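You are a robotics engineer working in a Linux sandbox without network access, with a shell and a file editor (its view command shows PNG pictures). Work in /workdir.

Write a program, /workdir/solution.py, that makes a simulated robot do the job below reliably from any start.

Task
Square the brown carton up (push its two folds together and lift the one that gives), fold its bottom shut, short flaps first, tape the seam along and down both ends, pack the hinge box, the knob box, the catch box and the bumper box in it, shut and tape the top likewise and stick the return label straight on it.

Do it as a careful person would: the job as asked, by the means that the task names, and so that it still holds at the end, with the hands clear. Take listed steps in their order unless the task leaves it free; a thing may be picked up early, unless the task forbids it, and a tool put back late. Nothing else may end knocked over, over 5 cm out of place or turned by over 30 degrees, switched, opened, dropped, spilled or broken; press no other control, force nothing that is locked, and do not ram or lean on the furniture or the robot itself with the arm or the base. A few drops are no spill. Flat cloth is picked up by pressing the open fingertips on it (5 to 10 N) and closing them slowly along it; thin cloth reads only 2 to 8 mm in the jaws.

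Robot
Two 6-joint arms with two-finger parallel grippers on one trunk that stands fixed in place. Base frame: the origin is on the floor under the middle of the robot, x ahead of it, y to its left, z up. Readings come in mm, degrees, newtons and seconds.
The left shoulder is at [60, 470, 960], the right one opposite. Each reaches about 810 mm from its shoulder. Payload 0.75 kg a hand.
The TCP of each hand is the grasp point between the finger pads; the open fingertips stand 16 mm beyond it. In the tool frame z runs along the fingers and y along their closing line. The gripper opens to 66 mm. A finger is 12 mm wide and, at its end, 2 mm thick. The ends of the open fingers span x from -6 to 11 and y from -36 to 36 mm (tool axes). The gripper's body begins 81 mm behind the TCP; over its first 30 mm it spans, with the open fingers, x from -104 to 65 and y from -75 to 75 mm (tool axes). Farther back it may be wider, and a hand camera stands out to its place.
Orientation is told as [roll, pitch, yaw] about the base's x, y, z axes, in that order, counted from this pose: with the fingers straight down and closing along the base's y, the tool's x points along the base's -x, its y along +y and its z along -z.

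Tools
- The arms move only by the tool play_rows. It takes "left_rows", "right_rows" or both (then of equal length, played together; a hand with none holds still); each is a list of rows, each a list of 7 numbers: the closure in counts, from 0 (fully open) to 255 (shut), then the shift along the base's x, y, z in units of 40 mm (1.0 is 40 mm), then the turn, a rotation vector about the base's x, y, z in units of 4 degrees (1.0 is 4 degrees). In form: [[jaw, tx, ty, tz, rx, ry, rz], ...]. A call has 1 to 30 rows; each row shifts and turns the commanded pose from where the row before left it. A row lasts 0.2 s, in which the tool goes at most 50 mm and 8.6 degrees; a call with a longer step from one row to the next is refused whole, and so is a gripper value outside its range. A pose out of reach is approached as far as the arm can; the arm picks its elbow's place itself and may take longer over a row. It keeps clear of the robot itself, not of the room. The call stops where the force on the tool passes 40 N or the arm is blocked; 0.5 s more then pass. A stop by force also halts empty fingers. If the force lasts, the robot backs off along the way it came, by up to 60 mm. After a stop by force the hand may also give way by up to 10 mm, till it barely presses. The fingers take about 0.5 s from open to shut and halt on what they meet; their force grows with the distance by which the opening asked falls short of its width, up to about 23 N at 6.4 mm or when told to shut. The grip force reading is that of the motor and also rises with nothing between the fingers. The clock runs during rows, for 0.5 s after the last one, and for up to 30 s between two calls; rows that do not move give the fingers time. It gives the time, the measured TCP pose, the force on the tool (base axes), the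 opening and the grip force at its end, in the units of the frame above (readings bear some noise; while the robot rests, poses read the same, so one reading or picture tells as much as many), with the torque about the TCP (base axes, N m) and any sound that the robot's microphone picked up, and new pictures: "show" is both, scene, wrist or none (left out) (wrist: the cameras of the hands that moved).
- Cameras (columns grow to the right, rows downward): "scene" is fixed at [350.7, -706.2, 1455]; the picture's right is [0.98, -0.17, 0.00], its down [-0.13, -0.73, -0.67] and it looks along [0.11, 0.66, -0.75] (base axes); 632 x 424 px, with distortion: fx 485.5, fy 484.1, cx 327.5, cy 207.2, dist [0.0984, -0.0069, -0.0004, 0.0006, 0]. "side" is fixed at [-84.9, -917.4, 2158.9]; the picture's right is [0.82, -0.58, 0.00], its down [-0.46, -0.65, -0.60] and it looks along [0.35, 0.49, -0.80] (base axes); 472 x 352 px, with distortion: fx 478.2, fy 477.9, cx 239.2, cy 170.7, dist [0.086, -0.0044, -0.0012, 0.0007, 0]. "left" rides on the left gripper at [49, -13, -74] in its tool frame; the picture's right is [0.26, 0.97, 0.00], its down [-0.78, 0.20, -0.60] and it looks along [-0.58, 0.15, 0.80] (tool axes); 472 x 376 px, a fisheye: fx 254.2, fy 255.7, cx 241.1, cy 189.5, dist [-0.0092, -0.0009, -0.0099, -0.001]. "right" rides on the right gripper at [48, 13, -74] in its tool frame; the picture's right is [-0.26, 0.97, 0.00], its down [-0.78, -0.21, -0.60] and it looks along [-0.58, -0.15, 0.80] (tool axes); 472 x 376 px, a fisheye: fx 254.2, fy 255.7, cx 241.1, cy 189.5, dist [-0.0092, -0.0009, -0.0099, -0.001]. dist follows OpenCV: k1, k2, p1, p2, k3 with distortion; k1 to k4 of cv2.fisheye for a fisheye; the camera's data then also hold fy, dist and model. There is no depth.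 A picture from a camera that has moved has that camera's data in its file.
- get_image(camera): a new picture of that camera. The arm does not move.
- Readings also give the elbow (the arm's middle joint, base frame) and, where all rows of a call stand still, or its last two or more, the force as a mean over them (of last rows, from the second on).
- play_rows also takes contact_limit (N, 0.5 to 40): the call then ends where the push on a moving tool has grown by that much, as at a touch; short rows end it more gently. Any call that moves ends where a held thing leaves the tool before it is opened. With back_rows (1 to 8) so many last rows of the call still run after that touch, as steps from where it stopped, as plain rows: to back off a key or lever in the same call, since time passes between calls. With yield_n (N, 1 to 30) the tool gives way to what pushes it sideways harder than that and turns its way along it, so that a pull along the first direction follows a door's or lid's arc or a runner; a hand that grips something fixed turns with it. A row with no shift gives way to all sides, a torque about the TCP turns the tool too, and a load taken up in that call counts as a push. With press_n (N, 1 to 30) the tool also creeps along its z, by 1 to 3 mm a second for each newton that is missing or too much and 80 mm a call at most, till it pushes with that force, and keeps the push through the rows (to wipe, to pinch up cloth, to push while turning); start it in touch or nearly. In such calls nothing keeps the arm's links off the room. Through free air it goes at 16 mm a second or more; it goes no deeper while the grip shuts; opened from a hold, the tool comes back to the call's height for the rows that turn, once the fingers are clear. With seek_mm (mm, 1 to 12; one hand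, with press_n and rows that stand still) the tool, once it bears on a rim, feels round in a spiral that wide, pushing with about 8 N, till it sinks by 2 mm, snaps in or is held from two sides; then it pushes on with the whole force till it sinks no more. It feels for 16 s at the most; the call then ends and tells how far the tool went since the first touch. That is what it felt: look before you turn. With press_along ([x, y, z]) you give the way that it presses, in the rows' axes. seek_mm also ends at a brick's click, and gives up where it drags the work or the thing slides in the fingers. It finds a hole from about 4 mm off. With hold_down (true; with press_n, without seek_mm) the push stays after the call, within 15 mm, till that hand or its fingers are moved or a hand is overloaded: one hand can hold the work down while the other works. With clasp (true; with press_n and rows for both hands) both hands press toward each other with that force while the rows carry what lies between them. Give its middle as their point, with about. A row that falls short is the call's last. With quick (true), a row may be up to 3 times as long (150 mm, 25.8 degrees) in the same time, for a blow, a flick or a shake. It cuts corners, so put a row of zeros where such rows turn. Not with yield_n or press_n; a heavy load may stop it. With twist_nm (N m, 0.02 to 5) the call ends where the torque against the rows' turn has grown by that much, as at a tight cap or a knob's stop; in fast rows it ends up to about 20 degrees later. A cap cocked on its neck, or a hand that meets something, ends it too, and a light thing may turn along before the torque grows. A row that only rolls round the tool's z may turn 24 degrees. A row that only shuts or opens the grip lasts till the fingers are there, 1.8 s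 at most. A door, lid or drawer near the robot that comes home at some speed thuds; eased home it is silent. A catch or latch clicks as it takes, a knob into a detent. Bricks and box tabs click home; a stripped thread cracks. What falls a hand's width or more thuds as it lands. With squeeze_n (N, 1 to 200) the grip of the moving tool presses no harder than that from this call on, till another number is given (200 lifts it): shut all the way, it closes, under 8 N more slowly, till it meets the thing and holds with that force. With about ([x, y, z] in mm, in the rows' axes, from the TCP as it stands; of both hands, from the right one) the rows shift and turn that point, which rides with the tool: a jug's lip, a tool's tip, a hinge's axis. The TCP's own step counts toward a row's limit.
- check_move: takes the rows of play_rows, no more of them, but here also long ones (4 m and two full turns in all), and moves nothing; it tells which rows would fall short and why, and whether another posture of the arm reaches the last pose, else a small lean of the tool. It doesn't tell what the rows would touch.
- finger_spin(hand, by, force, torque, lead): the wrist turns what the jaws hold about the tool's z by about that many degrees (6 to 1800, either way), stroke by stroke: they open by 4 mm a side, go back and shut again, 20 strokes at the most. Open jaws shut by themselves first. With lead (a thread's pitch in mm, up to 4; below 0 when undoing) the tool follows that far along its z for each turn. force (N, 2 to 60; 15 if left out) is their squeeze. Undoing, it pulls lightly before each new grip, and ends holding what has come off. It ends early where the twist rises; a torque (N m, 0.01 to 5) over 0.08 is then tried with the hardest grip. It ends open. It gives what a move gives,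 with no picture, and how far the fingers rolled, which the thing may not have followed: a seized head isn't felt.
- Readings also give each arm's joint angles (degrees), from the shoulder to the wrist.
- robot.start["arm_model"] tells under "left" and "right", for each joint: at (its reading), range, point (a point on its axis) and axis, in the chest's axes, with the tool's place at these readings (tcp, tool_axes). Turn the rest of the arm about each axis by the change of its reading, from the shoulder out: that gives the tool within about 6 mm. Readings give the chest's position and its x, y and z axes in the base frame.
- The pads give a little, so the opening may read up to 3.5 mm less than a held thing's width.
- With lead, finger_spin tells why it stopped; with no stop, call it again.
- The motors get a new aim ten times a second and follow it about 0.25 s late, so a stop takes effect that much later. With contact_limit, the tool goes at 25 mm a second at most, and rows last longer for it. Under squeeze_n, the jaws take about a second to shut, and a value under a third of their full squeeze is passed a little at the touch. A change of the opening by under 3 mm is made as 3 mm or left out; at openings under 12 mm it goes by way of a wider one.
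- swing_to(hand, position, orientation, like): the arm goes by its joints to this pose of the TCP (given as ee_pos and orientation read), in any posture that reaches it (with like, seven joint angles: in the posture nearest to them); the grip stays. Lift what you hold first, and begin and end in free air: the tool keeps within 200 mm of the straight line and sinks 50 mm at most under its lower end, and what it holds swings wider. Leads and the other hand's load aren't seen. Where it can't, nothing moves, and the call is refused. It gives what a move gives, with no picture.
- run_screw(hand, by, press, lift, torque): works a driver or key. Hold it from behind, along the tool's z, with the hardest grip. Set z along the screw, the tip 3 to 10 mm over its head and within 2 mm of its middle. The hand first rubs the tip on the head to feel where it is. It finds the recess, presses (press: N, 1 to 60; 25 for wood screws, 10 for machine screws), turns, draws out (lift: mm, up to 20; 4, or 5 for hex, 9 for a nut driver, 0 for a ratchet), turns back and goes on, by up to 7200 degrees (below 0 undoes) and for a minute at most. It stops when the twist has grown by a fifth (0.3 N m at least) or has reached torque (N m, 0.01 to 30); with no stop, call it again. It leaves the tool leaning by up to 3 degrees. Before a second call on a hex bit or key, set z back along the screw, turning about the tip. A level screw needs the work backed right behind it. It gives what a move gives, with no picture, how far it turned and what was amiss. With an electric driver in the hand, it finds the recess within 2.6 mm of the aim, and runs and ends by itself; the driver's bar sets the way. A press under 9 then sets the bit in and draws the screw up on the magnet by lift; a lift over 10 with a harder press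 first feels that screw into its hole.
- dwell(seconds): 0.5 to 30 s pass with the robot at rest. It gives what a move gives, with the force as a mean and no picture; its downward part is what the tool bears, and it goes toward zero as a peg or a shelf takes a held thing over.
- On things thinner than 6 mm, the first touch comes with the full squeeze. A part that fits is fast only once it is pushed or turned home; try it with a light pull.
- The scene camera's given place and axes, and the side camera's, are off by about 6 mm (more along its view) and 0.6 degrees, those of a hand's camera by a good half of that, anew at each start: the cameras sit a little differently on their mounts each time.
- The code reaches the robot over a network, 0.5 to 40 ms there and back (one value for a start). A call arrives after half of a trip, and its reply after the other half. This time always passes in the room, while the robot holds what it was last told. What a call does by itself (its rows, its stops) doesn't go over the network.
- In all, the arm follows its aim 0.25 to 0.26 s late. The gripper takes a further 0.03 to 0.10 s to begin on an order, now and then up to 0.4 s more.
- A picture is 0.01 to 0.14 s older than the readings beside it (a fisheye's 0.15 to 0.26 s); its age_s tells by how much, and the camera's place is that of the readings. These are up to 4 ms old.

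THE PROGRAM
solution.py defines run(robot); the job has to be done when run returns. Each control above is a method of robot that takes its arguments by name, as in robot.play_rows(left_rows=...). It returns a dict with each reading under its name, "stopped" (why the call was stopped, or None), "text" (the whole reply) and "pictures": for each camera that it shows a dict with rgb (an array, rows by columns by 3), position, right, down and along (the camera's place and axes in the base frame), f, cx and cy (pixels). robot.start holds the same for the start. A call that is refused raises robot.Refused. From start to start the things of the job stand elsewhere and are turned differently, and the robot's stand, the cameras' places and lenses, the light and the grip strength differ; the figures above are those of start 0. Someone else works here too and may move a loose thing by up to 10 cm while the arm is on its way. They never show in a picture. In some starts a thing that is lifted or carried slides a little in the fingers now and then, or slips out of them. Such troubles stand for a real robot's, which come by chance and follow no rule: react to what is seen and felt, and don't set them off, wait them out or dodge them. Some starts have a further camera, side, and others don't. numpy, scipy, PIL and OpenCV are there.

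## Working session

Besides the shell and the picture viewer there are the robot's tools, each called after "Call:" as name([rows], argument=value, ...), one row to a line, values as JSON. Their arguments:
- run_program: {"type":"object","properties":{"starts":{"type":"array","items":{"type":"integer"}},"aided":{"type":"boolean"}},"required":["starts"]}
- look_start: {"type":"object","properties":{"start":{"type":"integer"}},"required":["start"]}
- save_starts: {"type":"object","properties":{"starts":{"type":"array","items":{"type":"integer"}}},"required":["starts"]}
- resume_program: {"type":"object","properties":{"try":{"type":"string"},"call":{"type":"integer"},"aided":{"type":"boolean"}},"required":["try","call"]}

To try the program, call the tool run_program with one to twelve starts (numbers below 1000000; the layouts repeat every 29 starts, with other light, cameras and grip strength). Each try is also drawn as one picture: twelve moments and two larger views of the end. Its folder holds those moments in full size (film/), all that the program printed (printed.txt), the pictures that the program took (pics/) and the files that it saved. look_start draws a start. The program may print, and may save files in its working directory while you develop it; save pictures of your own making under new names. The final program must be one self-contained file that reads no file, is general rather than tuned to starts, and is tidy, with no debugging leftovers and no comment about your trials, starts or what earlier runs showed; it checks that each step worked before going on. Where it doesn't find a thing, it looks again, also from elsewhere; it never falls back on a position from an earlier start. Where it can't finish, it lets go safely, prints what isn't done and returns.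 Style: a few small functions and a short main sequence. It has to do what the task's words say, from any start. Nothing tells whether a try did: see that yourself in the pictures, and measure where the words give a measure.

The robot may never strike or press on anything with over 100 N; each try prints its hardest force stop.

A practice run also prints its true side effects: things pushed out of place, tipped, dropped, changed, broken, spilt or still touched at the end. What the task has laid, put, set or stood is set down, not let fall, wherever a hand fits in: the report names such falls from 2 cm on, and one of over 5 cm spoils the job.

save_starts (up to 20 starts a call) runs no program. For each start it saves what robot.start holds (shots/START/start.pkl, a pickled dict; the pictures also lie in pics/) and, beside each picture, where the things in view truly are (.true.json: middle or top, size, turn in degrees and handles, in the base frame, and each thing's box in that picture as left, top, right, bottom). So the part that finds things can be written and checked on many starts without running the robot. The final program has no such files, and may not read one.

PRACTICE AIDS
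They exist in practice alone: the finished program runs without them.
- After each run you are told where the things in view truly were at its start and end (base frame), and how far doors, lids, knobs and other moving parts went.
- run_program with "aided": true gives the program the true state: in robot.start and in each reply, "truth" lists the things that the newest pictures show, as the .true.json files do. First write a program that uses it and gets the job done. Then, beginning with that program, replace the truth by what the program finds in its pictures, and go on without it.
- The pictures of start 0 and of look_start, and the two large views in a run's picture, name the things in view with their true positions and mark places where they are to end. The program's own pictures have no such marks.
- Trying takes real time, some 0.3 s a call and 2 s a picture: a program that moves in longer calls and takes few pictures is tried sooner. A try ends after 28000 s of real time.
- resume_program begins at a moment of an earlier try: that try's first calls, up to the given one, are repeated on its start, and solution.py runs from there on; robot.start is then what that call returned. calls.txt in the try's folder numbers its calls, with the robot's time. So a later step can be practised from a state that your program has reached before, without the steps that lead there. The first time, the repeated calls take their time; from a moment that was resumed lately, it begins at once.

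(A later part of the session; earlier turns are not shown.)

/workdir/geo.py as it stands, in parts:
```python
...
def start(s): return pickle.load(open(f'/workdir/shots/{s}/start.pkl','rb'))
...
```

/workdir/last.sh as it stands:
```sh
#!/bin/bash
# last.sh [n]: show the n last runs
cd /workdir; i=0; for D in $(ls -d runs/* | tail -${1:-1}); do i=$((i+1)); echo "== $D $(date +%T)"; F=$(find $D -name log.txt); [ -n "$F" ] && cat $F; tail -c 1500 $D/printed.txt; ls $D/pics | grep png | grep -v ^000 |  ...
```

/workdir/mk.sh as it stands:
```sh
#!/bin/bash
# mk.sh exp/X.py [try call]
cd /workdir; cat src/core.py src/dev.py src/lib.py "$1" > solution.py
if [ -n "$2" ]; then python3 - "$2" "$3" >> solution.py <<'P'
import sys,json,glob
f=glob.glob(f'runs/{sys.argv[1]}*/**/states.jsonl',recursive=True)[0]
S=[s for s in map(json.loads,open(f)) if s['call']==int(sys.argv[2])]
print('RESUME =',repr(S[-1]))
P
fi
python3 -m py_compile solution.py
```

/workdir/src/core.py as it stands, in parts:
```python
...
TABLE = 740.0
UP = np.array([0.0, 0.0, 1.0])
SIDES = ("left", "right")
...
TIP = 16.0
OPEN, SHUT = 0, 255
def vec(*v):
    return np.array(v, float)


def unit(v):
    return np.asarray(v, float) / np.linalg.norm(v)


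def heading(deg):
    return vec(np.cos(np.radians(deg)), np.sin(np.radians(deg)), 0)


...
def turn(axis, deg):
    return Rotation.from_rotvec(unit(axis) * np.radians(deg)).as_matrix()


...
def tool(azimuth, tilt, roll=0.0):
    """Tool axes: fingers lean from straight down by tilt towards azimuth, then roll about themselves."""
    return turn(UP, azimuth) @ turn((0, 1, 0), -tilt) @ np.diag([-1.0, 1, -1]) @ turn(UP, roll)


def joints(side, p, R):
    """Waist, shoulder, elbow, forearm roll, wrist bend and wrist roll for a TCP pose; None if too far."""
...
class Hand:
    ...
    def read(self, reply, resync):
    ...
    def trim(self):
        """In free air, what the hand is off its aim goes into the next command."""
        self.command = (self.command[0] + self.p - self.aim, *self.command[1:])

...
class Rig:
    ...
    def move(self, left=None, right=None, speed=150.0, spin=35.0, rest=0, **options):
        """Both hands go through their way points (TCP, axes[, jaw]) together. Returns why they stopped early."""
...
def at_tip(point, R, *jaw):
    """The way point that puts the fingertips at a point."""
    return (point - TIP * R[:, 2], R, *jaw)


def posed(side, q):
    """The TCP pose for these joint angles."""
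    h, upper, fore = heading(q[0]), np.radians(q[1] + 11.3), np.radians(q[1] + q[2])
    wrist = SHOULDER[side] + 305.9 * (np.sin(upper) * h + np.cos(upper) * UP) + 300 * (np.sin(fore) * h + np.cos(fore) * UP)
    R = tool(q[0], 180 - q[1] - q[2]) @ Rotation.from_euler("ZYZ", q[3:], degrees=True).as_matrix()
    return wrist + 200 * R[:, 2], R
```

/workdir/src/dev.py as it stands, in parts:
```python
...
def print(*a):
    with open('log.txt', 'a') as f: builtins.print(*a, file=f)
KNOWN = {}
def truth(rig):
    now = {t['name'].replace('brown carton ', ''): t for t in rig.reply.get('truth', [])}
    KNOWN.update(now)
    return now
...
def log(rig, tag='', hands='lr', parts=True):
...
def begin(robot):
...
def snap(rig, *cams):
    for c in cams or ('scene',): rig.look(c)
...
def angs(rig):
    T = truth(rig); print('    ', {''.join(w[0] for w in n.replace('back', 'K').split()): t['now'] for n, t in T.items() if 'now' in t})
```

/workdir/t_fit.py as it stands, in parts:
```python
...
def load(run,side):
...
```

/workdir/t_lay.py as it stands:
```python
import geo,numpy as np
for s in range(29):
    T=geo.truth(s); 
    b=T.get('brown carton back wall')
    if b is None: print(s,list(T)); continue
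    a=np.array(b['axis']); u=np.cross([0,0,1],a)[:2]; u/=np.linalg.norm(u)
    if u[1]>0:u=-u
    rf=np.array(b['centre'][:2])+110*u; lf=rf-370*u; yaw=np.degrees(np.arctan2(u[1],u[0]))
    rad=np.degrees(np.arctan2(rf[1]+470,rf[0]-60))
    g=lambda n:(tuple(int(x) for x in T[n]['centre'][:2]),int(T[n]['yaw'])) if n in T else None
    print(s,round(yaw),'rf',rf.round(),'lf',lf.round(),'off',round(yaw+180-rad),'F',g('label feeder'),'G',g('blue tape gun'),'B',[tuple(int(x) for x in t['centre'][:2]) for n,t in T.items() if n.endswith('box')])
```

```bash
cd /workdir; cat src/dev.py; cat src/lib.py; cat exp/e6.py
```

```text
np.set_printoptions(precision=0, suppress=True, linewidth=200)
import builtins
def print(*a):
    with open('log.txt', 'a') as f: builtins.print(*a, file=f)
KNOWN = {}
def truth(rig):
    now = {t['name'].replace('brown carton ', ''): t for t in rig.reply.get('truth', [])}
    KNOWN.update(now)
    return now
def fm(v): return ','.join(f'{x:.0f}' for x in v)
def log(rig, tag='', hands='lr', parts=True):
    r = rig.reply; T = truth(rig)
    s = f"[{tag}] #{CALLS[0]}"
    for h in (rig.left, rig.right):
        if h.name[0] in hands: s += f" {h.name[0]}: tip {fm(h.p + TIP * h.R[:, 2])} e {fm(h.p - h.aim)} F {fm(h.force)} w{h.width:.0f} |"
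    if parts:
        for n in sorted(T):
            t = T[n]
            if 'now' in t and (abs(t['now']) > 1.5) and n not in ('back wall',) and not (n == 'right wall' and 'left wall' in T): s += ' ' + ''.join(w[0] for w in n.replace('back','K').split()) + f"={t['now']:.0f}"
        for n in ('brown carton', 'inside') + (tuple(parts) if parts is not True else ()):
            if n in T: t = T[n]; s += f" {n[-6:]}:{fm(t.get('centre', t.get('top')))} y{t['yaw']:.0f}" + (f" t{t['tilt']}" if t.get('tilt') else '')
    print(s)
CALLS = [0]
class Spy:
    def __init__(s, robot): s._r = robot; s.start = robot.start; s.Refused = robot.Refused
    def __getattr__(s, n):
        f = getattr(s._r, n)
        def g(**k):
            r = f(**k); CALLS[0] += 1
            if r.get('stopped'): print(f'  #{CALLS[0]} STOP', str(r['stopped']).split(';')[0][:110])
            for key in r:
                if not key.startswith(('left_', 'right_', 'chest', 'left joints', 'right joints', 'stop')) and key not in ('taken', 'text', 'time_s', 'truth', 'pictures'): print(f'  #{CALLS[0]}', key, str(r[key])[:200])
            if 'truth' in r:
                with open('truth.jsonl', 'a') as fh:
                    import json; fh.write(json.dumps({'call': CALLS[0], 'fn': n, 'kw': k, 'stopped': r.get('stopped'), 'truth': r['truth'], **{a: r[a] for a in r if a.endswith(('ee_pos', 'orientation', 'angles', 'force', 'width', 'torque', 'time_s'))}}) + '\n')
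            return r
        return g
RESUME = None
def begin(robot):
    import json
    rig = Rig(Spy(robot)); note = rig.note
    def noted(reply, resync=()):
        r = note(reply, resync)
        with open('states.jsonl', 'a') as f:
            f.write(json.dumps({'call': CALLS[0], 'known': KNOWN, 'memo': MEMO, **{h.name: [np.asarray(x).tolist() for x in (h.aim, h.aim_R, h.command[0], h.command[1], h.jaw, h.drift)] for h in (rig.left, rig.right)}}, default=lambda a: a.tolist()) + '\n')
        return r
    rig.note = noted
    if RESUME:
        CALLS[0] = RESUME['call']; KNOWN.update(RESUME['known']); MEMO.update({k: np.array(v) if isinstance(v, list) else v for k, v in RESUME['memo'].items()})
        for h in (rig.left, rig.right):
            a, b, c, d, h.jaw, e = RESUME[h.name]; h.aim, h.aim_R, h.drift = np.array(a), np.array(b), np.array(e); h.command = (np.array(c), np.array(d), h.jaw)
    return rig
MEMO = {}
def snap(rig, *cams):
    for c in cams or ('scene',): rig.look(c)
def flat_frame(T):
    t = T['back wall']; c = vec(*t['centre'])
    a = vec(*t['axis']); u = unit(np.cross(UP, a))
    if u[1] > 0: u = -u
    c[2] = TABLE
    return c - 75 * u, u, np.cross(UP, u)
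def tip(h): return h.p + TIP * h.R[:, 2]

def feel(rig, hand, way, reach, step=4.0):
    slack, push = (hand.aim - hand.p) @ way, hand.force @ way
    for _ in range(int(reach / step)):
        before = hand.p
        rig.go(hand, (hand.aim + step * way, hand.aim_R), speed=40)
        lag = (hand.aim - hand.p) @ way - slack
        if lag > 6 or push - hand.force @ way > 11 or lag > 3 and (hand.p - before) @ way < 0.4 * step:
            return True
    return False
LAYOUTS = {0: [388, 154, 976, 272, -95, 1054], 1: [323, 142, 1008, 321, -146, 1008], 2: [377, 646, 1033, 438, -373, 983], 3: [340, 96, 1036, 355, -219, 1004], 4: [349, 47, 1035, 424, -276, 1034], 5: [351, 23, 1004, 411, -342, 1037], 6: [428, 282, 981, 325, -137, 1004], 7: [284, 48, 1045, 312, -166, 1069], 8: [329, 128, 1047, 330, -125, 1017], 9: [351, 25, 1005, 323, -312, 1018], 10: [284, 49, 1071, 429, -389, 1007], 11: [328, 131, 1026, 359, -212, 1047], 12: [342, 86, 989, 310, -170, 1070], 13: [280, 68, 1071, 400, -285, 974], 14: [358, 216, 1052, 349, -50, 1027], 15: [402, 298, 1072, 339, -98, 1016], 16: [288, 2, 1060, 354, -352, 987], 17: [311, 168, 1072, 331, -122, 1018], 18: [317, 725, 998, 396, -130, 971], 19: [340, 93, 982, 403, -239, 979], 20: [327, 133, 1024, 379, -173, 1001], 21: [321, 148, 1041, 388, -150, 977], 22: [368, 284, 1007, 284, -53, 1030], 23: [274, 90, 1057, 261, -123, 1077], 24: [313, 163, 1044, 335, -111, 1039], 25: [391, 142, 974, 348, -231, 1052], 26: [282, 65, 1078, 394, -350, 972], 27: [445, 288, 1009, 327, -131, 1021], 28: [284, 45, 1050, 452, -392, 978]}
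def layout(rig):
    p = np.r_[rig.left.p, rig.right.p]
    return min(LAYOUTS, key=lambda k: np.linalg.norm(p - LAYOUTS[k]))

def hover(rig, hand):
    z = hand.p[2]
    rig.shift(hand, (z - hand.aim[2] - 2) * UP)
    for _ in range(8):
        if hand.p[2] > z + 0.8: break
        rig.shift(hand, 2.5 * UP)
    return z
def gunpose(rig):
    g=truth(rig).get('blue tape gun'); print('   gun',g and (fm(g['centre']),g['yaw'],g['tilt'],fm(g['handles'][0]),fm(g['foot_top_z'])))
def feasible(side, p, R):
    q = joints(side, p, R)
    return q is not None and q[1] < 69 and 4 < q[2] < 170 and q[4] < 124 and abs(q[3]) < 172 and abs(q[5]) < 172
def low_finger(point, R, half=33.0, *jaw):
    s = -np.sign(R[2, 1])
    return (point - TIP * R[:, 2] - s * half * R[:, 1], R, *jaw)
def ltip(h): return tip(h) - np.sign(h.R[2, 1]) * h.width / 2 * h.R[:, 1]
def angs(rig):
    T = truth(rig); print('    ', {''.join(w[0] for w in n.replace('back', 'K').split()): t['now'] for n, t in T.items() if 'now' in t})
def pick(side,point,az,tilt):
    c=[(abs(q[5]),r) for r in (90,-90) for q in [joints(side,low_finger(point,tool(az,tilt,r))[0],tool(az,tilt,r))] if q is not None]
    return tool(az,tilt,min(c)[1])
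def rise(rig,h,z):
    rig.shift(h,(z-h.aim[2])*UP,speed=40)
    for k in range(4):
        if abs(h.p[2]-z)<1: break
        rig.shift(h,np.clip(z-h.p[2],-4,4)*UP,speed=40)
def axes(z, y):
    z = unit(z); y = unit(y - (y @ z) * z)
    return np.column_stack([np.cross(y, z), y, z])
def square(rig, lean):
    L,R=rig.left,rig.right
    c,u,v=flat_frame(truth(rig)); au=bearing(u); lf=c-185*u; W=-62
    P=lambda s,w,z: lf+s*u+w*v+z*UP
    S=lambda p: ((p-lf)@np.array([u,v,UP]).T).round(1).tolist()
    RL=tool(au+90,43,90); RL=turn(RL[:,1],lean)@RL
    if RL[:,2]@u<0: RL=turn(RL[:,1],-2*lean)@RL
    RR=pick('right',P(385,W,0),au+180-20,40)
    print(joints('left',at_tip(P(125,-137,0),RL)[0],RL))
    rig.swing(R,*low_finger(P(386,W,120),RR)); rig.swing(L,*at_tip(P(125,-137,120),RL))
    rig.move(left=at_tip(P(125,-137,22),RL,SHUT),right=low_finger(P(386,W,15),RR)); L.trim(); R.trim()
    rig.move(left=at_tip(P(125,-137,15),RL),right=low_finger(P(386,W,8),RR))
    feel(rig,L,-UP,33,3); feel(rig,R,-UP,30,3); print(S(tip(L)),S(ltip(R)))
    z=R.p[2]; rise(rig,R,z+2); height=6.5
    z0=L.p[2]; rise(rig,L,z0+height)
    for k in range(3):
        rig.shift(L,(-113-(tip(L)-lf)@v)/(3-k)*v+0.7*(z0+height-L.p[2])*UP,speed=40); print('in',S(tip(L)),round(L.p[2]-z0,1))
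    rig.shift(L,(-height-2)*UP,speed=30); print('pressed',S(tip(L)),round(L.p[2]-z0,1)); log(rig,'','l')
    c,u,v=flat_frame(truth(rig)); lf=c-185*u
    for k in range(3):
        rig.shift(R,(360-(ltip(R)-lf)@u)/(3-k)*u+0.7*(z+2-R.p[2])*UP,speed=40)
    arc=lambda a,r=142: low_finger(P(218+r*np.cos(np.radians(a)),W,2+r*np.sin(np.radians(a))),RR)
    rig.move(right=[arc(12),arc(25)],speed=50); log(rig,'25')
    if truth(rig).get('left wall',{}).get('now',20)<8: return False
    rig.move(right=[arc(a) for a in range(30,136,7)],speed=100); log(rig,'135')
    rig.note(rig.robot.dwell(seconds=12)); log(rig,'held')
    rig.move(right=[low_finger(P(200,W,165),RR),low_finger(P(300,W,175),RR)]); log(rig,'off')
    rig.go(L,[(L.aim+15*UP-10*v,L.aim_R),(L.aim-25*v+110*UP,L.aim_R)]); log(rig,'free')
    return True
def body(rig):
    """centre of the four walls and the carton's axes (length, towards top, across)"""
    T=truth(rig); t=KNOWN['brown carton']; 
    return vec(*t['centre']),t
def quarter(rig, c, u, reach, final, c1, u1, squeeze=12, gam=40):
    """c: middle of the walls; clasp `reach` nearer the robot; turn; set down with middle at c1"""
    L,R=rig.left,rig.right
    def pose(h,mid,u,a,gap):
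        v=np.cross(UP,u); s=-1 if h is L else 1
        e=turn(u,a)@unit(UP-v); z=-(s*u*np.cos(np.radians(gam))+e*np.sin(np.radians(gam)))
        Rm=axes(z,-s*np.cross(u,e)*-1)
        if Rm[:,0]@e>0: Rm=Rm@turn(UP,180)
        return at_tip(mid+s*(110+gap)*u,Rm,SHUT)
    v=np.cross(UP,u); sg=np.sign(np.cross(u,-v)@UP)
    g0=c-reach*v; g1=c1+reach*UP
    both=lambda mids: dict(left=[pose(L,*m) for m in mids],right=[pose(R,*m) for m in mids])
    for h in (L,R): print(joints(h.name,*pose(h,g0,u,0,0)[:2]),joints(h.name,*pose(h,g1,u1,sg*90,0)[:2]))
    rig.move(**both([(g0+110*UP,u,0,60),(g0,u,0,25)])); L.trim(); R.trim(); log(rig,'beside')
    rig.move(**both([(g0,u,0,-squeeze)]),speed=40); log(rig,'clasped')
    top=max(g0[2],g1[2],TABLE+final)+15
    way=[]
    for k in np.linspace(0,1,7)[1:]:
        g=g0+(g1-g0)*k; g[2]=g0[2]+(top-g0[2])*min(1,np.sin(k*np.pi/2*1.4) if k<1/1.4 else 1)
        way.append((g,unit(u+(u1-u)*k),sg*90*k,-squeeze))
    rig.move(**both(way[:3]),speed=80,spin=25); log(rig,'half')
    rig.move(**both(way[3:]),speed=80,spin=25); log(rig,'turned')
    rig.move(**both([(g1-2*UP,u1,sg*90,-squeeze)]),speed=50); log(rig,'down')
    rig.move(**both([(g1-2*UP,u1,sg*90,25)]),speed=50)
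    rig.move(**both([(g1+120*UP,u1,sg*45,70)])); log(rig,'let go')
def run(robot):
    rig=begin(robot); L,R=rig.left,rig.right
    if not square(rig,20): return
    c,t=body(rig); u=heading(t['yaw']); c[2]=TABLE+77
    u1=heading(-90)
    quarter(rig,c,u,35,179,vec(400,min(c[1],-60),TABLE+127),u1); snap(rig,'scene'); log(rig); angs(rig)
```

View /workdir/start0/pics/000_scene.png

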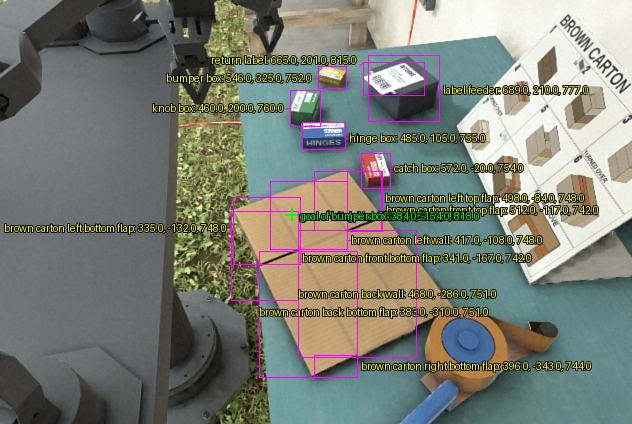

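```bash
cd /workdir; python3 t_lay.py; ls runs | tail -8; ls runs/023_start6; python3 -c "
import json
L=[json.loads(l) for l in open('$(find runs/023_start6 -name truth.jsonl)')]
x=[l for l in L if l['call']==37][0]
for t in x['truth']: print(t)
"
```

```text
0 -74 rf [ 499. -392.] lf [395. -36.] off 96 F ((689, 210), -70) G None B [(485, 105), (460, 200), (572, -20), (546, 325)]
1 -90 rf [ 450. -395.] lf [450. -25.] off 79 F None G None B [(319, 89), (313, 219), (469, 25), (478, 203)]
2 -95 rf [ 379. -480.] lf [ 412. -111.] off 87 F None G ((533, -604), 3) B [(336, 65), (540, 119), (494, -44), (374, -51)]
3 -90 rf [ 450. -395.] lf [450. -25.] off 79 F ((596, 155), -90) G None B [(304, 26), (441, 60), (573, 20), (307, 229)]
4 -81 rf [ 464. -458.] lf [405. -92.] off 97 F None G None B [(344, 6), (459, 131), (465, -20), (576, -27)]
5 -83 rf [ 465. -544.] lf [ 421. -177.] off 107 F ((561, 50), -90) G None B [(326, -13), (405, 160), (443, -32), (586, -101)]
6 -80 rf [ 541. -333.] lf [474.  31.] off 85 F ((663, 268), -75) G None B [(391, 192), (530, 343), (477, 127), (597, 144)]
7 -93 rf [ 386. -443.] lf [404. -73.] off 82 F None G None B [(379, 216), (398, 9), (492, 56), (324, 121)]
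8 -65 rf [ 483. -387.] lf [328. -51.] off 104 F None G None B [(313, 222), (487, 284), (561, -43), (510, 140)]
9 -114 rf [ 340. -508.] lf [ 492. -171.] off 74 F None G None B [(611, -68), (355, -51), (462, 58), (452, -29)]
10 -77 rf [ 530. -498.] lf [ 445. -138.] off 107 F None G ((495, -673), 20) B [(306, 23), (341, 195), (407, 23), (451, -78)]
11 -96 rf [ 482. -435.] lf [523. -68.] off 79 F ((605, 151), -68) G None B [(353, 87), (451, 185), (472, 20), (323, -9)]
12 -108 rf [ 404. -400.] lf [515. -47.] off 61 F ((654, 134), -104) G None B [(479, 29), (361, 195), (299, -64), (453, 179)]
13 -89 rf [ 523. -480.] lf [ 516. -110.] off 92 F None G None B [(498, 28), (372, 156), (396, 14), (597, 49)]
14 -95 rf [ 437. -267.] lf [467. 102.] off 57 F ((636, 181), -94) G None B [(306, 136), (482, 251), (328, 253), (385, 160)]
15 -80 rf [ 473. -288.] lf [410.  76.] off 76 F ((556, 320), -93) G None B [(375, 179), (308, 296), (534, 162), (419, 286)]
16 -68 rf [ 462. -555.] lf [ 321. -213.] off 124 F None G None B [(572, -130), (420, -51), (406, 128), (292, -99)]
17 -67 rf [ 486. -354.] lf [338. -15.] off 98 F None G None B [(353, 106), (459, 246), (485, 104), (609, 89)]
18 -70 rf [ 509. -363.] lf [380. -16.] off 97 F None G None B [(345, 168), (524, 306), (461, 153), (405, 70)]
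19 -54 rf [ 608. -380.] lf [390. -81.] off 117 F None G None B [(547, 23), (399, 52), (496, 230), (526, 116)]
20 -90 rf [ 500. -395.] lf [500. -25.] off 80 F ((646, 155), -90) G None B [(400, 75), (371, 194), (525, 44), (507, 203)]
21 -78 rf [ 470. -406.] lf [393. -44.] off 93 F None G None B [(333, 44), (344, 241), (474, 77), (453, 182)]
22 -74 rf [ 392. -291.] lf [288.  65.] off 78 F ((549, 257), -84) G None B [(409, 166), (333, 383), (531, 121), (350, 277)]
23 -88 rf [ 499. -370.] lf [488.  -0.] off 79 F ((596, 144), -81) G None B [(374, 48), (365, 218), (482, 92), (462, 191)]
24 -62 rf [ 584. -341.] lf [410. -15.] off 104 F ((599, 147), -63) G None B [(338, 108), (375, 237), (458, 134), (476, 239)]
25 -103 rf [ 473. -426.] lf [558. -66.] off 71 F ((614, 51), -119) G None B [(416, 255), (375, 108), (350, -179), (386, 3)]
26 -70 rf [ 471. -474.] lf [ 346. -127.] off 111 F None G None B [(307, 232), (307, 79), (443, 84), (405, -35)]
27 -80 rf [ 500. -307.] lf [437.  57.] off 79 F ((694, 186), -90) G None B [(383, 134), (572, 221), (533, 123), (485, 248)]
28 -86 rf [ 484. -498.] lf [ 458. -129.] off 98 F None G ((565, -587), 21) B [(407, -44), (358, 110), (516, -46), (503, 102)]
018_start27
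019_start14
019_start27
020_start14
021_start14
022_start14
023_start20
023_start6
calls.txt
film
film.png
log.txt
pics
printed.txt
solution.py
states.jsonl
truth.jsonl
{'name': 'brown carton', 'centre': [506.0, -75.0, 742.0], 'size': [220.0, 101.0, 4.0], 'yaw': -80.0, 'tilt': 0, 'foot_top_z': [740.0, 744.0]}
{'name': 'hinge box', 'centre': [391.0, 192.0, 755.0], 'size': [92.0, 50.0, 30.0], 'yaw': 93.0, 'tilt': 0, 'foot_top_z': [740.0, 770.0]}
{'name': 'brown carton inside', 'top': [462.0, -83.0, 819.0], 'size': [208.0, 138.0], 'yaw': -80.0}
{'name': 'knob box', 'centre': [530.0, 343.0, 760.0], 'size': [78.0, 52.0, 40.0], 'yaw': -116.0, 'tilt': 0, 'foot_top_z': [740.0, 780.0]}
{'name': 'catch box', 'centre': [477.0, 127.0, 754.0], 'size': [70.0, 44.0, 28.0], 'yaw': 36.0, 'tilt': 0, 'foot_top_z': [740.0, 768.0]}
{'name': 'bumper box', 'centre': [597.0, 144.0, 752.0], 'size': [60.0, 40.0, 24.0], 'yaw': -108.0, 'tilt': 0, 'foot_top_z': [740.0, 764.0]}
{'name': 'return label', 'centre': [637.0, 261.0, 815.0], 'size': [76.0, 114.0, 0.0], 'yaw': -75.0, 'tilt': 0, 'foot_top_z': [814.0, 816.0]}
{'name': 'brown carton back bottom flap', 'centre': [418.0, -88.0, 897.0], 'handles': [[395.0, -128.0, 897.0]], 'moves': 'turns', 'axis': [0.17, -0.98, 0.0], 'pivot': [456.0, -81.0, 896.0], 'now': -1.2, 'shut_open': [90.0, 0.0]}
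{'name': 'brown carton right bottom flap', 'centre': [441.0, -198.0, 819.0], 'handles': [[412.0, -203.0, 795.0]], 'moves': 'turns', 'axis': [0.0, -0.02, -1.0], 'pivot': [479.0, -192.0, 819.0], 'now': 1.5, 'shut_open': [90.0, 0.0]}
{'name': 'brown carton front bottom flap', 'centre': [418.0, -91.0, 742.0], 'handles': [[383.0, -61.0, 742.0]], 'moves': 'turns', 'axis': [-0.17, 0.98, 0.0], 'pivot': [456.0, -84.0, 742.0], 'now': -0.3, 'shut_open': [90.0, 0.0]}
{'name': 'brown carton left bottom flap', 'centre': [403.0, 21.0, 819.0], 'handles': [[373.0, 16.0, 843.0]], 'moves': 'turns', 'axis': [0.0, 0.02, 1.0], 'pivot': [440.0, 28.0, 819.0], 'now': 0.8, 'shut_open': [90.0, 0.0]}
{'name': 'brown carton right wall', 'centre': [525.0, -184.0, 819.0], 'moves': 'turns', 'axis': [-0.98, -0.17, 0.0], 'pivot': [525.0, -184.0, 744.0], 'now': 91.1, 'shut_open': [90.0, 0.0]}
{'name': 'brown carton back wall', 'centre': [506.0, -72.0, 896.0], 'moves': 'turns', 'axis': [-0.98, -0.17, 0.0], 'pivot': [525.0, -180.0, 894.0], 'now': 88.9, 'shut_open': [90.0, 0.0]}
{'name': 'brown carton right top flap', 'centre': [609.0, -169.0, 818.0], 'handles': [[638.0, -164.0, 818.0]], 'moves': 'turns', 'axis': [0.0, 0.02, 1.0], 'pivot': [571.0, -176.0, 819.0], 'now': -0.0, 'shut_open': [90.0, 0.0]}
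{'name': 'brown carton left wall', 'centre': [486.0, 36.0, 819.0], 'moves': 'turns', 'axis': [-0.98, -0.17, 0.0], 'pivot': [486.0, 36.0, 894.0], 'now': 91.1, 'shut_open': [90.0, 0.0]}
{'name': 'brown carton back top flap', 'centre': [593.0, -57.0, 895.0], 'handles': [[622.0, -51.0, 895.0]], 'moves': 'turns', 'axis': [-0.17, 0.98, 0.0], 'pivot': [555.0, -63.0, 895.0], 'now': 0.0, 'shut_open': [90.0, 0.0]}
```

```bash
cd /workdir; cat >> src/core.py <<'E'


def axes(z, y):
    z = unit(z)
    y = unit(y - (y @ z) * z)
    return np.column_stack([np.cross(y, z), y, z])


def slack(side, p, R):
    """Degrees that the tightest joint has left at a pose; negative where the pose can't be had."""
    q = joints(side, p, R)
    return -99.0 if q is None else min(*(q[1:] - (-99, 2, -175, 8, -175)), *((70, 178, 175, 126, 175) - q[1:]))


HULL = np.array([(x, y, z) for z in (-81, -125) for x, y in ((-104, 22), (-104, -22), (65, 0), (25, 75), (25, -75), (-25, 75), (-25, -75))]
                + [(0, 36, TIP), (0, -36, TIP)], float)


def lowest(p, R):
    return p[2] + (HULL @ R[2]).min()


def flight(hand, goal, floor):
    """Way points that unwind the wrist joint by joint, with all of the hand above the floor height."""
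    ends = [(p + max(0, floor - lowest(p, R)) * UP, R) for p, R in ((hand.aim, hand.aim_R), goal[:2])]
    a, b = (joints(hand.name, *end) for end in ends)
    way = ends if a is None or b is None else [posed(hand.name, a + (b - a) * k) for k in np.linspace(0, 1, 7)]
    return [(p + max(0, floor - lowest(p, R)) * UP, R, *goal[2:]) for p, R in way] + [goal]
E
python3 - <<'E'
s=open('/workdir/src/lib.py').read()
i=s.index('def axes'); j=s.index('def square')
s=s[:i]+s[j:]
s=s[:s.index('def body')]
s+='''
def body(rig):
    """middle of the walls; u (to the right); w (from bottom to top)"""
    T=truth(rig); K=KNOWN
    if 'left wall' in T and 'right wall' in T:
        a,b=vec(*T['left wall']['centre']),vec(*T['right wall']['centre']); return (a+b)/2,unit(b-a)
    t=T['inside']; u=heading(t['yaw'])
    return vec(*t['top']), u*-np.sign(u[1])
def clasp_pose(side,mid,u,a,gap,gam,flip=0):
    s=-1 if side=='left' else 1
    e=turn(-u,a)@UP; z=-(s*u*np.cos(np.radians(gam))+e*np.sin(np.radians(gam)))
    Rm=axes(z,np.cross(u,e))
    if (Rm[:,0]@e>0)!=flip: Rm=Rm@turn(UP,180)
    return at_tip(mid+s*(112+gap)*u,Rm,OPEN)
'''
open('/workdir/src/lib.py','w').write(s)
E
cat src/core.py src/dev.py src/lib.py > base.py; cat > t_cl.py <<'E'
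from base import *
import builtins; print=builtins.print
for c,yaw in (((460,-80),-80),((400,-150),-90),((400,-200),-110),((350,-150),-65),((520,-200),-90)):
  u=heading(yaw); print(c,yaw)
  for gam,a0,a1,z0,z1 in ((20,-45,45,100,150),(20,0,90,110,150),(0,-90,90,150,130),(10,-90,90,150,130)):
    for side in SIDES:
      o=[]
      for k in (0,.5,1):
        p,R,_=clasp_pose(side,vec(*c,TABLE+z0+(z1-z0)*k),u,a0+(a1-a0)*k,0,gam)
        o.append(f"{joints(side,p,R)} {slack(side,p,R):.0f} low{lowest(p,R)-TABLE:.0f}")
      print('  ',gam,a0,side[0],*o)
E
python3 t_cl.py; python3 -c "
import pickle; s=pickle.load(open('shots/0/start.pkl','rb')); 
for j in s['arm_model']['left']['joints'] if 'joints' in s['arm_model']['left'] else s['arm_model']['left'].items(): print(j)"
```

```text
(460, -80) -80
   20 -45 l [ -40.   40.  111. -147.   50. -149.] 26 low54 [ -35.   36.  103. -113.   46.  140.] 34 low97 [-30.  41.  93. -97.  62.  85.] 29 low104
   20 -45 r [ 10.  42. 105.  94.  70. 168.] 7 low54 [  10.   41.   92.   75.   76. -132.] 29 low97 [ 10.  49.  75.  70.  94. -80.] 21 low104
   20 0 l [ -35.   38.  103. -114.   47.  143.] 32 low82 [-30.  43.  92. -99.  62.  88.] 27 low84 [ -28.   50.   86. -104.   77.   48.] 20 low75
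   20 0 r [  10.   43.   92.   76.   76. -133.] 27 low82 [ 10.  52.  75.  70.  93. -82.] 18 low84 [ 10.  59.  65.  78. 106. -36.] 11 low75
   0 -90 l [ -33.   42.  104. -128.   68. -115.] 28 low75 [ -33.   44.  104. -129.   69.  155.] 20 low75 [ -33.   46.  103. -129.   69.   66.] 24 low55
   0 -90 r [  8.  48.  90.  89.  91. 131.] 22 low75 [   8.   50.   90.   89.   91. -140.] 20 low75 [  8.  51.  89.  89.  91. -51.] 19 low55
   10 -90 l [ -38.   40.  110. -144.   65. -107.] 30 low75 [ -34.   38.  105. -122.   57.  149.] 26 low93 [ -30.   49.   95. -115.   73.   58.] 21 low55
   10 -90 r [  9.  44. 101.  97.  85. 125.] 26 low75 [   9.   44.   91.   82.   84. -135.] 26 low93 [  9.  56.  78.  82.  98. -44.] 14 low55
(400, -150) -90
   20 -45 l [ -47.   43.  102. -140.   47. -155.] 20 low54 [ -42.   41.   93. -105.   46.  133.] 29 low97 [-38.  46.  81. -93.  63.  78.] 24 low104
   20 -45 r [  1.  32. 133. 101.  73. 148.] 27 low54 [   1.   27.  123.   80.   72. -149.] 26 low97 [  1.  32. 111.  71.  87. -97.] 38 low104
   20 0 l [ -42.   43.   93. -107.   47.  135.] 27 low82 [-38.  49.  81. -94.  63.  81.] 21 low84 [ -36.   56.   73. -101.   77.   40.] 14 low75
   20 0 r [   1.   30.  123.   81.   72. -151.] 24 low82 [   1.   35.  110.   71.   86. -100.] 35 low84 [  1.  43. 104.  74. 101. -58.] 25 low75
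   0 -90 l [ -41.   47.   94. -124.   66. -122.] 23 low75 [ -41.   48.   94. -124.   66.  149.] 22 low75 [ -41.   50.   93. -124.   67.   60.] 20 low55
   0 -90 r [ -1.  36. 121.  89.  91. 113.] 34 low75 [  -1.   38.  121.   89.   90. -159.] 16 low75 [ -1.  40. 120.  89.  90. -70.] 30 low55
   10 -90 l [ -44.   44.  101. -139.   62. -112.] 26 low75 [ -41.   43.   95. -116.   56.  142.] 27 low93 [ -38.   53.   84. -111.   71.   51.] 17 low55
   10 -90 r [ -1.  33. 130.  99.  87. 107.] 37 low75 [  -1.   31.  122.   85.   81. -153.] 22 low93 [ -1.  43. 112.  80.  95. -65.] 27 low55
(400, -200) -110
   20 -45 l [-42.  59.  66. -99.  52. 170.] 5 low54 [-40.  65.  42. -76.  66. 101.] 5 low97 None -99 low104
   20 -45 r [ -3.  29. 154. 123.  78. 131.] 24 low54 [  -6.   18.  146.   97.   67. -163.] 12 low97 [  -9.   21.  135.   81.   78. -109.] 43 low104
   20 0 l [-40.  67.  42. -76.  66. 102.] 3 low82 None -99 low84 None -99 low75
   20 0 r [  -6.   22.  145.   99.   67. -166.] 9 low82 [  -9.   26.  135.   82.   78. -113.] 43 low84 [-10.  34. 129.  81.  93. -73.] 33 low75
   0 -90 l [ -39.   70.   43.  -97.   73. -156.] -0 low75 [-39.  71.  42. -98.  73. 114.] -1 low75 [-39.  73.  41. -98.  73.  25.] -3 low55
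   0 -90 r [-10.  30. 144. 100.  89.  95.] 34 low75 [ -10.   33.  144.  100.   89. -177.] -2 low75 [-10.  35. 143. 100.  90. -88.] 35 low55
   10 -90 l [ -40.   61.   61. -107.   65. -144.] 9 low75 [-39.  67.  44. -87.  69. 108.] 3 low93 None -99 low55
   10 -90 r [ -7.  30. 151. 113.  91.  89.] 27 low75 [  -9.   23.  146.   99.   78. -169.] 6 low93 [-10.  36. 136.  90.  90. -82.] 34 low55
(350, -150) -65
   20 -45 l [ -73.   38.  114.  152.   51. -120.] 23 low54 [ -65.   30.  116. -180.   36.  180.] -5 low97 [ -57.   30.  115. -148.   45.  115.] 27 low104
   20 -45 r [  2.  39. 113.  76.  82. 161.] 14 low54 [   5.   37.  102.   62.   88. -142.] 33 low97 [  7.  43.  88.  57. 104. -92.] 22 low104
   20 0 l [ -65.   33.  116. -180.   39.  180.] -5 low82 [ -57.   33.  115. -150.   47.  117.] 25 low84 [ -54.   39.  113. -145.   66.   74.] 30 low75
   20 0 r [   5.   39.  102.   62.   87. -144.] 31 low82 [  7.  45.  88.  57. 102. -94.] 24 low84 [  8.  53.  80.  63. 116. -49.] 10 low75
   0 -90 l [ -65.   37.  118. -180.   65.  -90.] -5 low75 [ -65.   39.  117. -180.   66.  180.] -5 low75 [ -65.   41.  117. -180.   68.   90.] -5 low55
   0 -90 r [  3.  44. 100.  72. 103. 124.] 23 low75 [   3.   46.   99.   72.  102. -147.] 24 low75 [  3.  47.  99.  72. 102. -58.] 23 low55
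   10 -90 l [-71.  38. 116. 163.  65. -83.] 12 low75 [ -65.   33.  118. -180.   51.  180.] -5 low93 [ -59.   41.  115. -163.   68.   83.] 12 low55
   10 -90 r [  1.  41. 109.  78.  97. 120.] 29 low75 [   3.   40.  101.   67.   95. -144.] 30 low93 [  5.  51.  89.  66. 109. -54.] 17 low55
(520, -200) -90
   20 -45 l [ -41.   60.   63. -113.   37.  175.] 0 low54 [-38.  65.  44. -79.  49.  98.] 5 low97 None -99 low104
   20 -45 r [ -6.  42. 105.  89.  74. 168.] 7 low54 [  -6.   42.   92.   72.   80. -133.] 28 low97 [ -5.  49.  75.  67.  98. -81.] 21 low104
   20 0 l [-38.  66.  43. -80.  49.  99.] 4 low82 None -99 low84 None -99 low75
   20 0 r [  -6.   44.   91.   72.   80. -134.] 26 low82 [ -5.  52.  75.  67.  97. -83.] 18 low84 [ -5.  60.  65.  75. 110. -37.] 10 low75
   0 -90 l [ -37.   68.   47. -107.   57. -150.] 2 low75 [ -37.   70.   46. -108.   57.  121.] 0 low75 [ -37.   71.   45. -108.   58.   31.] -1 low55
   0 -90 r [ -7.  48.  90.  85.  95. 131.] 22 low75 [  -7.   50.   89.   85.   95. -140.] 20 low75 [ -7.  51.  89.  84.  95. -50.] 19 low55
   10 -90 l [ -39.   61.   61. -122.   50. -136.] 9 low75 [-37.  65.  47. -95.  52. 110.] 5 low93 None -99 low55
   10 -90 r [ -7.  44. 100.  92.  88. 126.] 26 low75 [  -7.   45.   91.   78.   88. -136.] 25 low93 [ -6.  56.  77.  79. 102. -45.] 14 low55
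('at', [44.01, 20.8, 0.0, 77.63, 0.02, 82.53, 43.74])
('range', [[-175.0, 175.0], [-104.0, 70.0], [0.0, 0.0], [2.0, 178.0], [-175.0, 175.0], [-105.0, 126.0], [-175.0, 175.0]])
('point', [[60.0, 470.0, -48.0], [60.0, 470.0, 0.0], [60.0, 470.0, 0.0], [176.6, 357.3, 259.3], [318.9, 219.8, 230.0], [390.1, 151.1, 215.3], [388.8, 152.3, 110.6]])
('axis', [[0.0, 0.0, -1.0], [0.6948, 0.7192, 0.0], [0.0, 0.0, 0.0], [0.6948, 0.7192, 0.0], [-0.7114, 0.6873, 0.1466], [0.6948, 0.7192, -0.0004], [0.0123, -0.0114, 0.9999]])
('slides', [False, False, False, False, False, False, False])
('tcp', [387.7, 153.4, 15.6])
('tool_axes', [[-0.9999, 0.0038, 0.0115], [0.004, 0.9999, 0.0113], [-0.0115, 0.0114, -0.9999]])
```

```bash
cd /workdir; cat > t_cl2.py <<'E'
from base import *
import builtins,json; print=builtins.print
L=[json.loads(l) for l in open('runs/023_start6/truth.jsonl')]
for l in L:
  if 'left_ee_pos' not in l or l['call']%4 and l['call']<36: continue
  o=[]
  for s in SIDES:
    R=Rotation.from_euler("xyz", l[s+"_orientation"], degrees=True).as_matrix() @ tool(0, 0)
    o+= [joints(s,vec(*l[s+'_ee_pos']),R), vec(*l[s+'_joint angles'])]
  print(l['call'],l['fn'],l['time_s'],*o)
E
python3 t_cl2.py
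```

```text
4 play_rows 5.4 [-74.  63.  54.  55.  48. -20.] [ 74.  63.   0.  54. -54.  48.  20.] [ -0.  35. 107.  58.  48. -35.] [ -0.  35.   0. 107.  58.  48. -36.]
8 play_rows 8.3 [-74.  64.  54.  55.  47. -21.] [ 74.  65.   0.  54. -55.  48.  21.] [ -0.  35. 107.  58.  48. -35.] [ -0.  35.   0. 107.  58.  48. -36.]
12 play_rows 11.2 [-74.  65.  54.  56.  48. -21.] [ 74.  65.   0.  53. -56.  48.  21.] [ -0.  36. 106.  59.  48. -36.] [ -0.  37.   0. 106.  59.  48. -36.]
16 play_rows 14.0 [-74.  65.  53.  56.  47. -21.] [ 74.  65.   0.  53. -56.  48.  21.] [ -0.  37. 107.  60.  47. -37.] [  0.  37.   0. 106.  60.  47. -37.]
20 play_rows 16.9 [-74.  65.  53.  56.  48. -21.] [ 74.  65.   0.  53. -56.  48.  21.] [ -0.  37. 107.  60.  47. -37.] [  0.  37.   0. 106.  60.  47. -37.]
24 play_rows 19.9 [-74.  63.  55.  55.  48. -20.] [ 74.  63.   0.  54. -55.  48.  20.] [ -0.  37. 107.  60.  47. -37.] [  0.  37.   0. 107.  60.  47. -37.]
28 play_rows 23.2 [-72.  64.  52.  54.  47. -17.] [ 72.  65.   0.  52. -54.  47.  17.] [  0.  37. 107.  60.  47. -37.] [  0.  37.   0. 107.  60.  47. -37.]
32 play_rows 26.9 [-72.  65.  52.  55.  46. -18.] [ 72.  65.   0.  52. -54.  46.  18.] [  2.  37. 108.  62.  45. -37.] [  2.  37.   0. 108.  62.  45. -37.]
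36 play_rows 47.4 [-72.  65.  51.  55.  46. -18.] [ 72.  66.   0.  51. -55.  46.  18.] [ 12.  15. 102.  46.  56.  -2.] [ 12.  15.   0. 102.  46.  56.  -2.]
37 play_rows 48.9 [-74.  53.  55.  49.  54. -11.] [ 74.  53.   0.  55. -49.  54.  10.] [ 12.  15. 102.  46.  57.  -2.] [ 12.  15.   0. 102.  46.  57.  -2.]
38 play_rows 53.2 [ -48.   16.  117.  175.   14. -122.] [  48.   17.    0.  116. -175.   14.  122.] [   7.   18.  113.   84.   50. -168.] [   7.   18.    0.  113.   84.   50. -168.]
39 play_rows 54.7 [ -49.   22.  115.  176.   19. -123.] [  49.   22.    0.  115. -175.   19.  123.] [   9.   22.  114.   90.   49. -175.] [  10.   22.    0.  114.   90.   49. -175.]
40 play_rows 55.5 [ -49.   22.  115.  175.   19. -123.] [  49.   22.    0.  115. -175.   19.  123.] [  11.   23.  114.   89.   48. -174.] [  11.   23.    0.  114.   89.   48. -174.]
41 play_rows 56.2 [ -49.   22.  114.  175.   16. -124.] [  49.   22.    0.  114. -175.   16.  124.] [  12.   23.  113.   85.   48. -166.] [  12.   23.    0.  113.   85.   48. -166.]
42 play_rows 56.9 [ -49.   22.  113.  175.   14. -125.] [  49.   22.    0.  113. -174.   14.  124.] [  13.   22.  111.   80.   49. -156.] [  13.   22.    0.  111.   80.   49. -156.]
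43 play_rows 57.6 [ -49.   22.  113.  175.   13. -127.] [  49.   22.    0.  113. -175.   13.  126.] [  13.   22.  109.   75.   50. -147.] [  13.   22.    0.  109.   75.   50. -147.]
44 play_rows 58.4 [ -49.   21.  113.  176.   12. -128.] [  49.   22.    0.  112. -176.   12.  128.] [  12.   18.  109.   71.   52. -139.] [  12.   18.    0.  109.   71.   52. -139.]
```

```bash
cd /workdir; cat >> src/lib.py <<'E'
def tumble(rig, c, u, c1, u1, half, up, angle, gam, a0, squeeze=12):
    """c: middle of the carton; half: its half extents (across, up); clasped `up` above the middle"""
    L,R=rig.left,rig.right
    def at(k,gap,lift):
        uk=unit(u+(u1-u)*k); a=angle*k; Q=turn(-uk,a); v=np.cross(UP,uk)
        mid=c+(c1-c)*k; mid[2]=TABLE+half[0]*abs(np.sin(np.radians(a)))+half[1]*abs(np.cos(np.radians(a)))+lift
        return mid+Q@(up*UP),uk,a0+a,gap,gam
    both=lambda mids: dict(left=[clasp_pose('left',*m) for m in mids],right=[clasp_pose('right',*m) for m in mids])
    for h in (L,R): print([ (joints(h.name,*clasp_pose(h.name,*at(k,0,0))[:2])) for k in (0,.5,1)])
    w=both([at(0,35,60)])
    rig.move(left=flight(L,w['left'][0],TABLE+2*half[1]+20),right=flight(R,w['right'][0],TABLE+2*half[1]+20),speed=200,spin=42)
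    rig.move(**both([at(0,20,0)])); L.trim(); R.trim(); log(rig,'beside')
    rig.move(**both([at(0,-squeeze,0)]),speed=40); log(rig,'clasped')
    ks=np.linspace(0,1,int(angle/15)+1)
    rig.move(**both([at(k,-squeeze,22) for k in ks[:len(ks)//2+1]]),speed=80,spin=30); log(rig,'half')
    rig.move(**both([at(k,-squeeze,22) for k in ks[len(ks)//2+1:]]),speed=80,spin=30); log(rig,'turned')
    rig.move(**both([at(1,-squeeze,-3)]),speed=40); log(rig,'down')
    rig.move(**both([at(1,15,-3),at(1,45,10)]),speed=60); log(rig,'let go')
E
cat > exp/e7.py <<'E'
def run(robot):
    rig=begin(robot); L,R=rig.left,rig.right
    c,u=body(rig); print(c,u*100)
    tumble(rig,c,u,vec(410,-110,0),heading(-90),(127,77),20,90,15,-10); snap(rig,'scene'); log(rig); angs(rig)
E
./mk.sh exp/e7.py 023_start6 37
```

```text
(no output)
```

Call:
resume_program(try="023_start6", call=37, aided=true)

```text
start 6: the program ran to its end; ended at 65 s after 8 calls; force stops 0; side effects: none; picture: runs/024_start6/film.png
truly, at the start (base frame, mm): brown carton middle [493.0, -78.0, 742.0], turned -79.0 degrees; hinge box middle [391.0, 192.0, 755.0], turned 93.0 degrees; brown carton inside top [450.0, -86.0, 818.0], turned -79.0 degrees; knob box middle [530.0, 343.0, 760.0], turned -116.0 degrees; catch box middle [477.0, 127.0, 754.0], turned 36.0 degrees; bumper box middle [597.0, 144.0, 752.0], turned -108.0 degrees; return label middle [637.0, 261.0, 815.0], turned -75.0 degrees; brown carton front bottom flap middle [406.0, -94.0, 742.0], turned to 0.0 degrees (shut 90.0, open 0.0); brown carton left bottom flap middle [404.0, -59.0, 748.0], turned to 0.0 degrees (shut 90.0, open 0.0); brown carton back bottom flap middle [434.0, -242.0, 751.0], turned to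 0.0 degrees (shut 90.0, open 0.0); label feeder middle [663.0, 268.0, 777.0], turned -75.0 degrees; brown carton right bottom flap middle [444.0, -275.0, 744.0], turned to -0.0 degrees (shut 90.0, open 0.0); brown carton left wall middle [487.0, -43.0, 748.0], turned to 2.0 degrees (shut 90.0, open 0.0); brown carton back wall middle [521.0, -225.0, 751.0], turned to 178.0 degrees (shut 90.0, open 0.0); brown carton right wall middle [528.0, -260.0, 744.0], turned to 2.0 degrees (shut 90.0, open 0.0); brown carton left top flap middle [570.0, -28.0, 748.0], turned to 0.0 degrees (shut 90.0, open 0.0)
truly, at the end (base frame, mm): brown carton middle [436.0, -109.0, 742.0], turned -98.0 degrees; hinge box middle [391.0, 192.0, 755.0], turned 93.0 degrees; brown carton inside top [392.0, -103.0, 818.0], turned -98.0 degrees; knob box middle [530.0, 343.0, 760.0], turned -116.0 degrees; catch box middle [477.0, 127.0, 754.0], turned 36.0 degrees; bumper box middle [597.0, 144.0, 752.0], turned -108.0 degrees; return label middle [637.0, 261.0, 815.0], turned -75.0 degrees; brown carton left wall middle [451.0, 0.0, 819.0], turned to 88.7 degrees (shut 90.0, open 0.0); brown carton right wall middle [421.0, -222.0, 819.0], turned to 88.7 degrees (shut 90.0, open 0.0); brown carton right top flap middle [505.0, -233.0, 818.0], turned to -0.0 degrees (shut 90.0, open 0.0); brown carton left bottom flap middle [366.0, 11.0, 819.0], turned to 0.8 degrees (shut 90.0, open 0.0); brown carton left top flap middle [535.0, -11.0, 819.0], turned to -0.0 degrees (shut 90.0, open 0.0); brown carton right bottom flap middle [337.0, -209.0, 818.0], turned to 1.4 degrees (shut 90.0, open 0.0); brown carton back wall middle [435.0, -112.0, 895.0], turned to 91.3 degrees (shut 90.0, open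 0.0); brown carton back top flap middle [524.0, -124.0, 895.0], turned to 0.0 degrees (shut 90.0, open 0.0); brown carton back bottom flap middle [347.0, -100.0, 896.0], turned to -1.0 degrees (shut 90.0, open 0.0)
truly, parts that move: brown carton front bottom flap turns from 90 (shut) to 0 (open) degrees: 0 at the start, -1.6 to 0 on the way, -0.3 at the end; brown carton left bottom flap turns from 90 (shut) to 0 (open) degrees: 0 at the start, 0 to 0.9 on the way, 0.8 at the end; brown carton back bottom flap turns from 90 (shut) to 0 (open) degrees: 0 at the start, -4.5 to 0 on the way, -1 at the end; brown carton right bottom flap turns from 90 (shut) to 0 (open) degrees: -0 at the start, -0 to 3.6 on the way, 1.4 at the end; brown carton left wall turns from 90 (shut) to 0 (open) degrees: 2 at the start, 2 to 134.6 on the way, 88.7 at the end; brown carton back wall turns from 90 (shut) to 0 (open) degrees: 178 at the start, 45.4 to 178 on the way, 91.3 at the end; brown carton right wall turns from 90 (shut) to 0 (open) degrees: 2 at the start, 2 to 134.6 on the way, 88.7 at the end; brown carton left top flap turns from 90 (shut) to 0 (open) degrees: 0 at the start, 0 to 0 on the way, -0 at the end
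```

```bash
cd /workdir; ./last.sh
```

```text
== runs/024_start6 19:07:15
[506. -74. 819.] [ 17. -98.   0.]
[array([ -31.,   46.,   96., -118.,   52.,  155.]), array([-30.,  43.,  87., -97.,  62.,  93.]), array([ -31.,   55.,   78., -100.,   76.,   54.])]
[array([   9.,   53.,   79.,   80.,   79., -141.]), array([  8.,  43.,  88.,  77.,  87., -95.]), array([  5.,  46., 100.,  81.,  93., -66.])]
[beside] #39 l: tip 482,58,838 e -0,2,1 F -4,2,3 w66 | r: tip 530,-202,837 e 2,2,-0 F -5,-1,2 w66 | lw=91 carton:506,-75,742 y-80 inside:462,-83,818 y-80
[clasped] #40 l: tip 494,30,838 e 6,5,1 F -6,8,5 w66 | r: tip 528,-185,831 e 4,-13,-6 F 6,-4,-2 w66 | lw=88 carton:511,-77,742 y-80 inside:467,-84,818 y-80
[half] #41 l: tip 471,14,918 e 8,5,-2 F -6,7,2 w66 | r: tip 488,-201,916 e 7,-11,-4 F 7,-2,-4 w66 | lw=100 carton:401,-120,871 y-87 t53 inside:436,-115,953 y-87
[turned] #42 l: tip 439,-6,889 e 9,5,-0 F -6,7,3 w66 | r: tip 435,-218,888 e 5,-8,-1 F 1,-4,2 w66 | lw=110 carton:441,-106,784 y-102 t22 inside:393,-126,856 y-102
[down] #43 l: tip 444,0,863 e 14,10,-1 F -6,10,3 w66 | r: tip 438,-220,867 e 8,-10,3 F -5,-6,6 w65 | lw=102 carton:443,-105,772 y-102 t15 inside:399,-116,848 y-102
[let go] #44 l: tip 432,46,876 e 2,-1,-1 F 6,-5,-4 w66 | r: tip 432,-268,875 e 2,-1,-2 F 6,1,-5 w66 | lw=89 carton:436,-109,742 y-98 inside:392,-103,818 y-98
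[] #45 l: tip 432,46,876 e 2,-1,-1 F 6,-5,-4 w66 | r: tip 432,-268,875 e 2,-1,-2 F 6,1,-5 w66 | lw=89 carton:436,-109,742 y-98 inside:392,-103,818 y-98
     {'lw': 88.7, 'rw': 88.7, 'rtf': -0.0, 'lbf': 0.8, 'ltf': -0.0, 'rbf': 1.4, 'Kw': 91.3, 'Ktf': 0.0, 'Kbf': -1.0}
056_scene 
```

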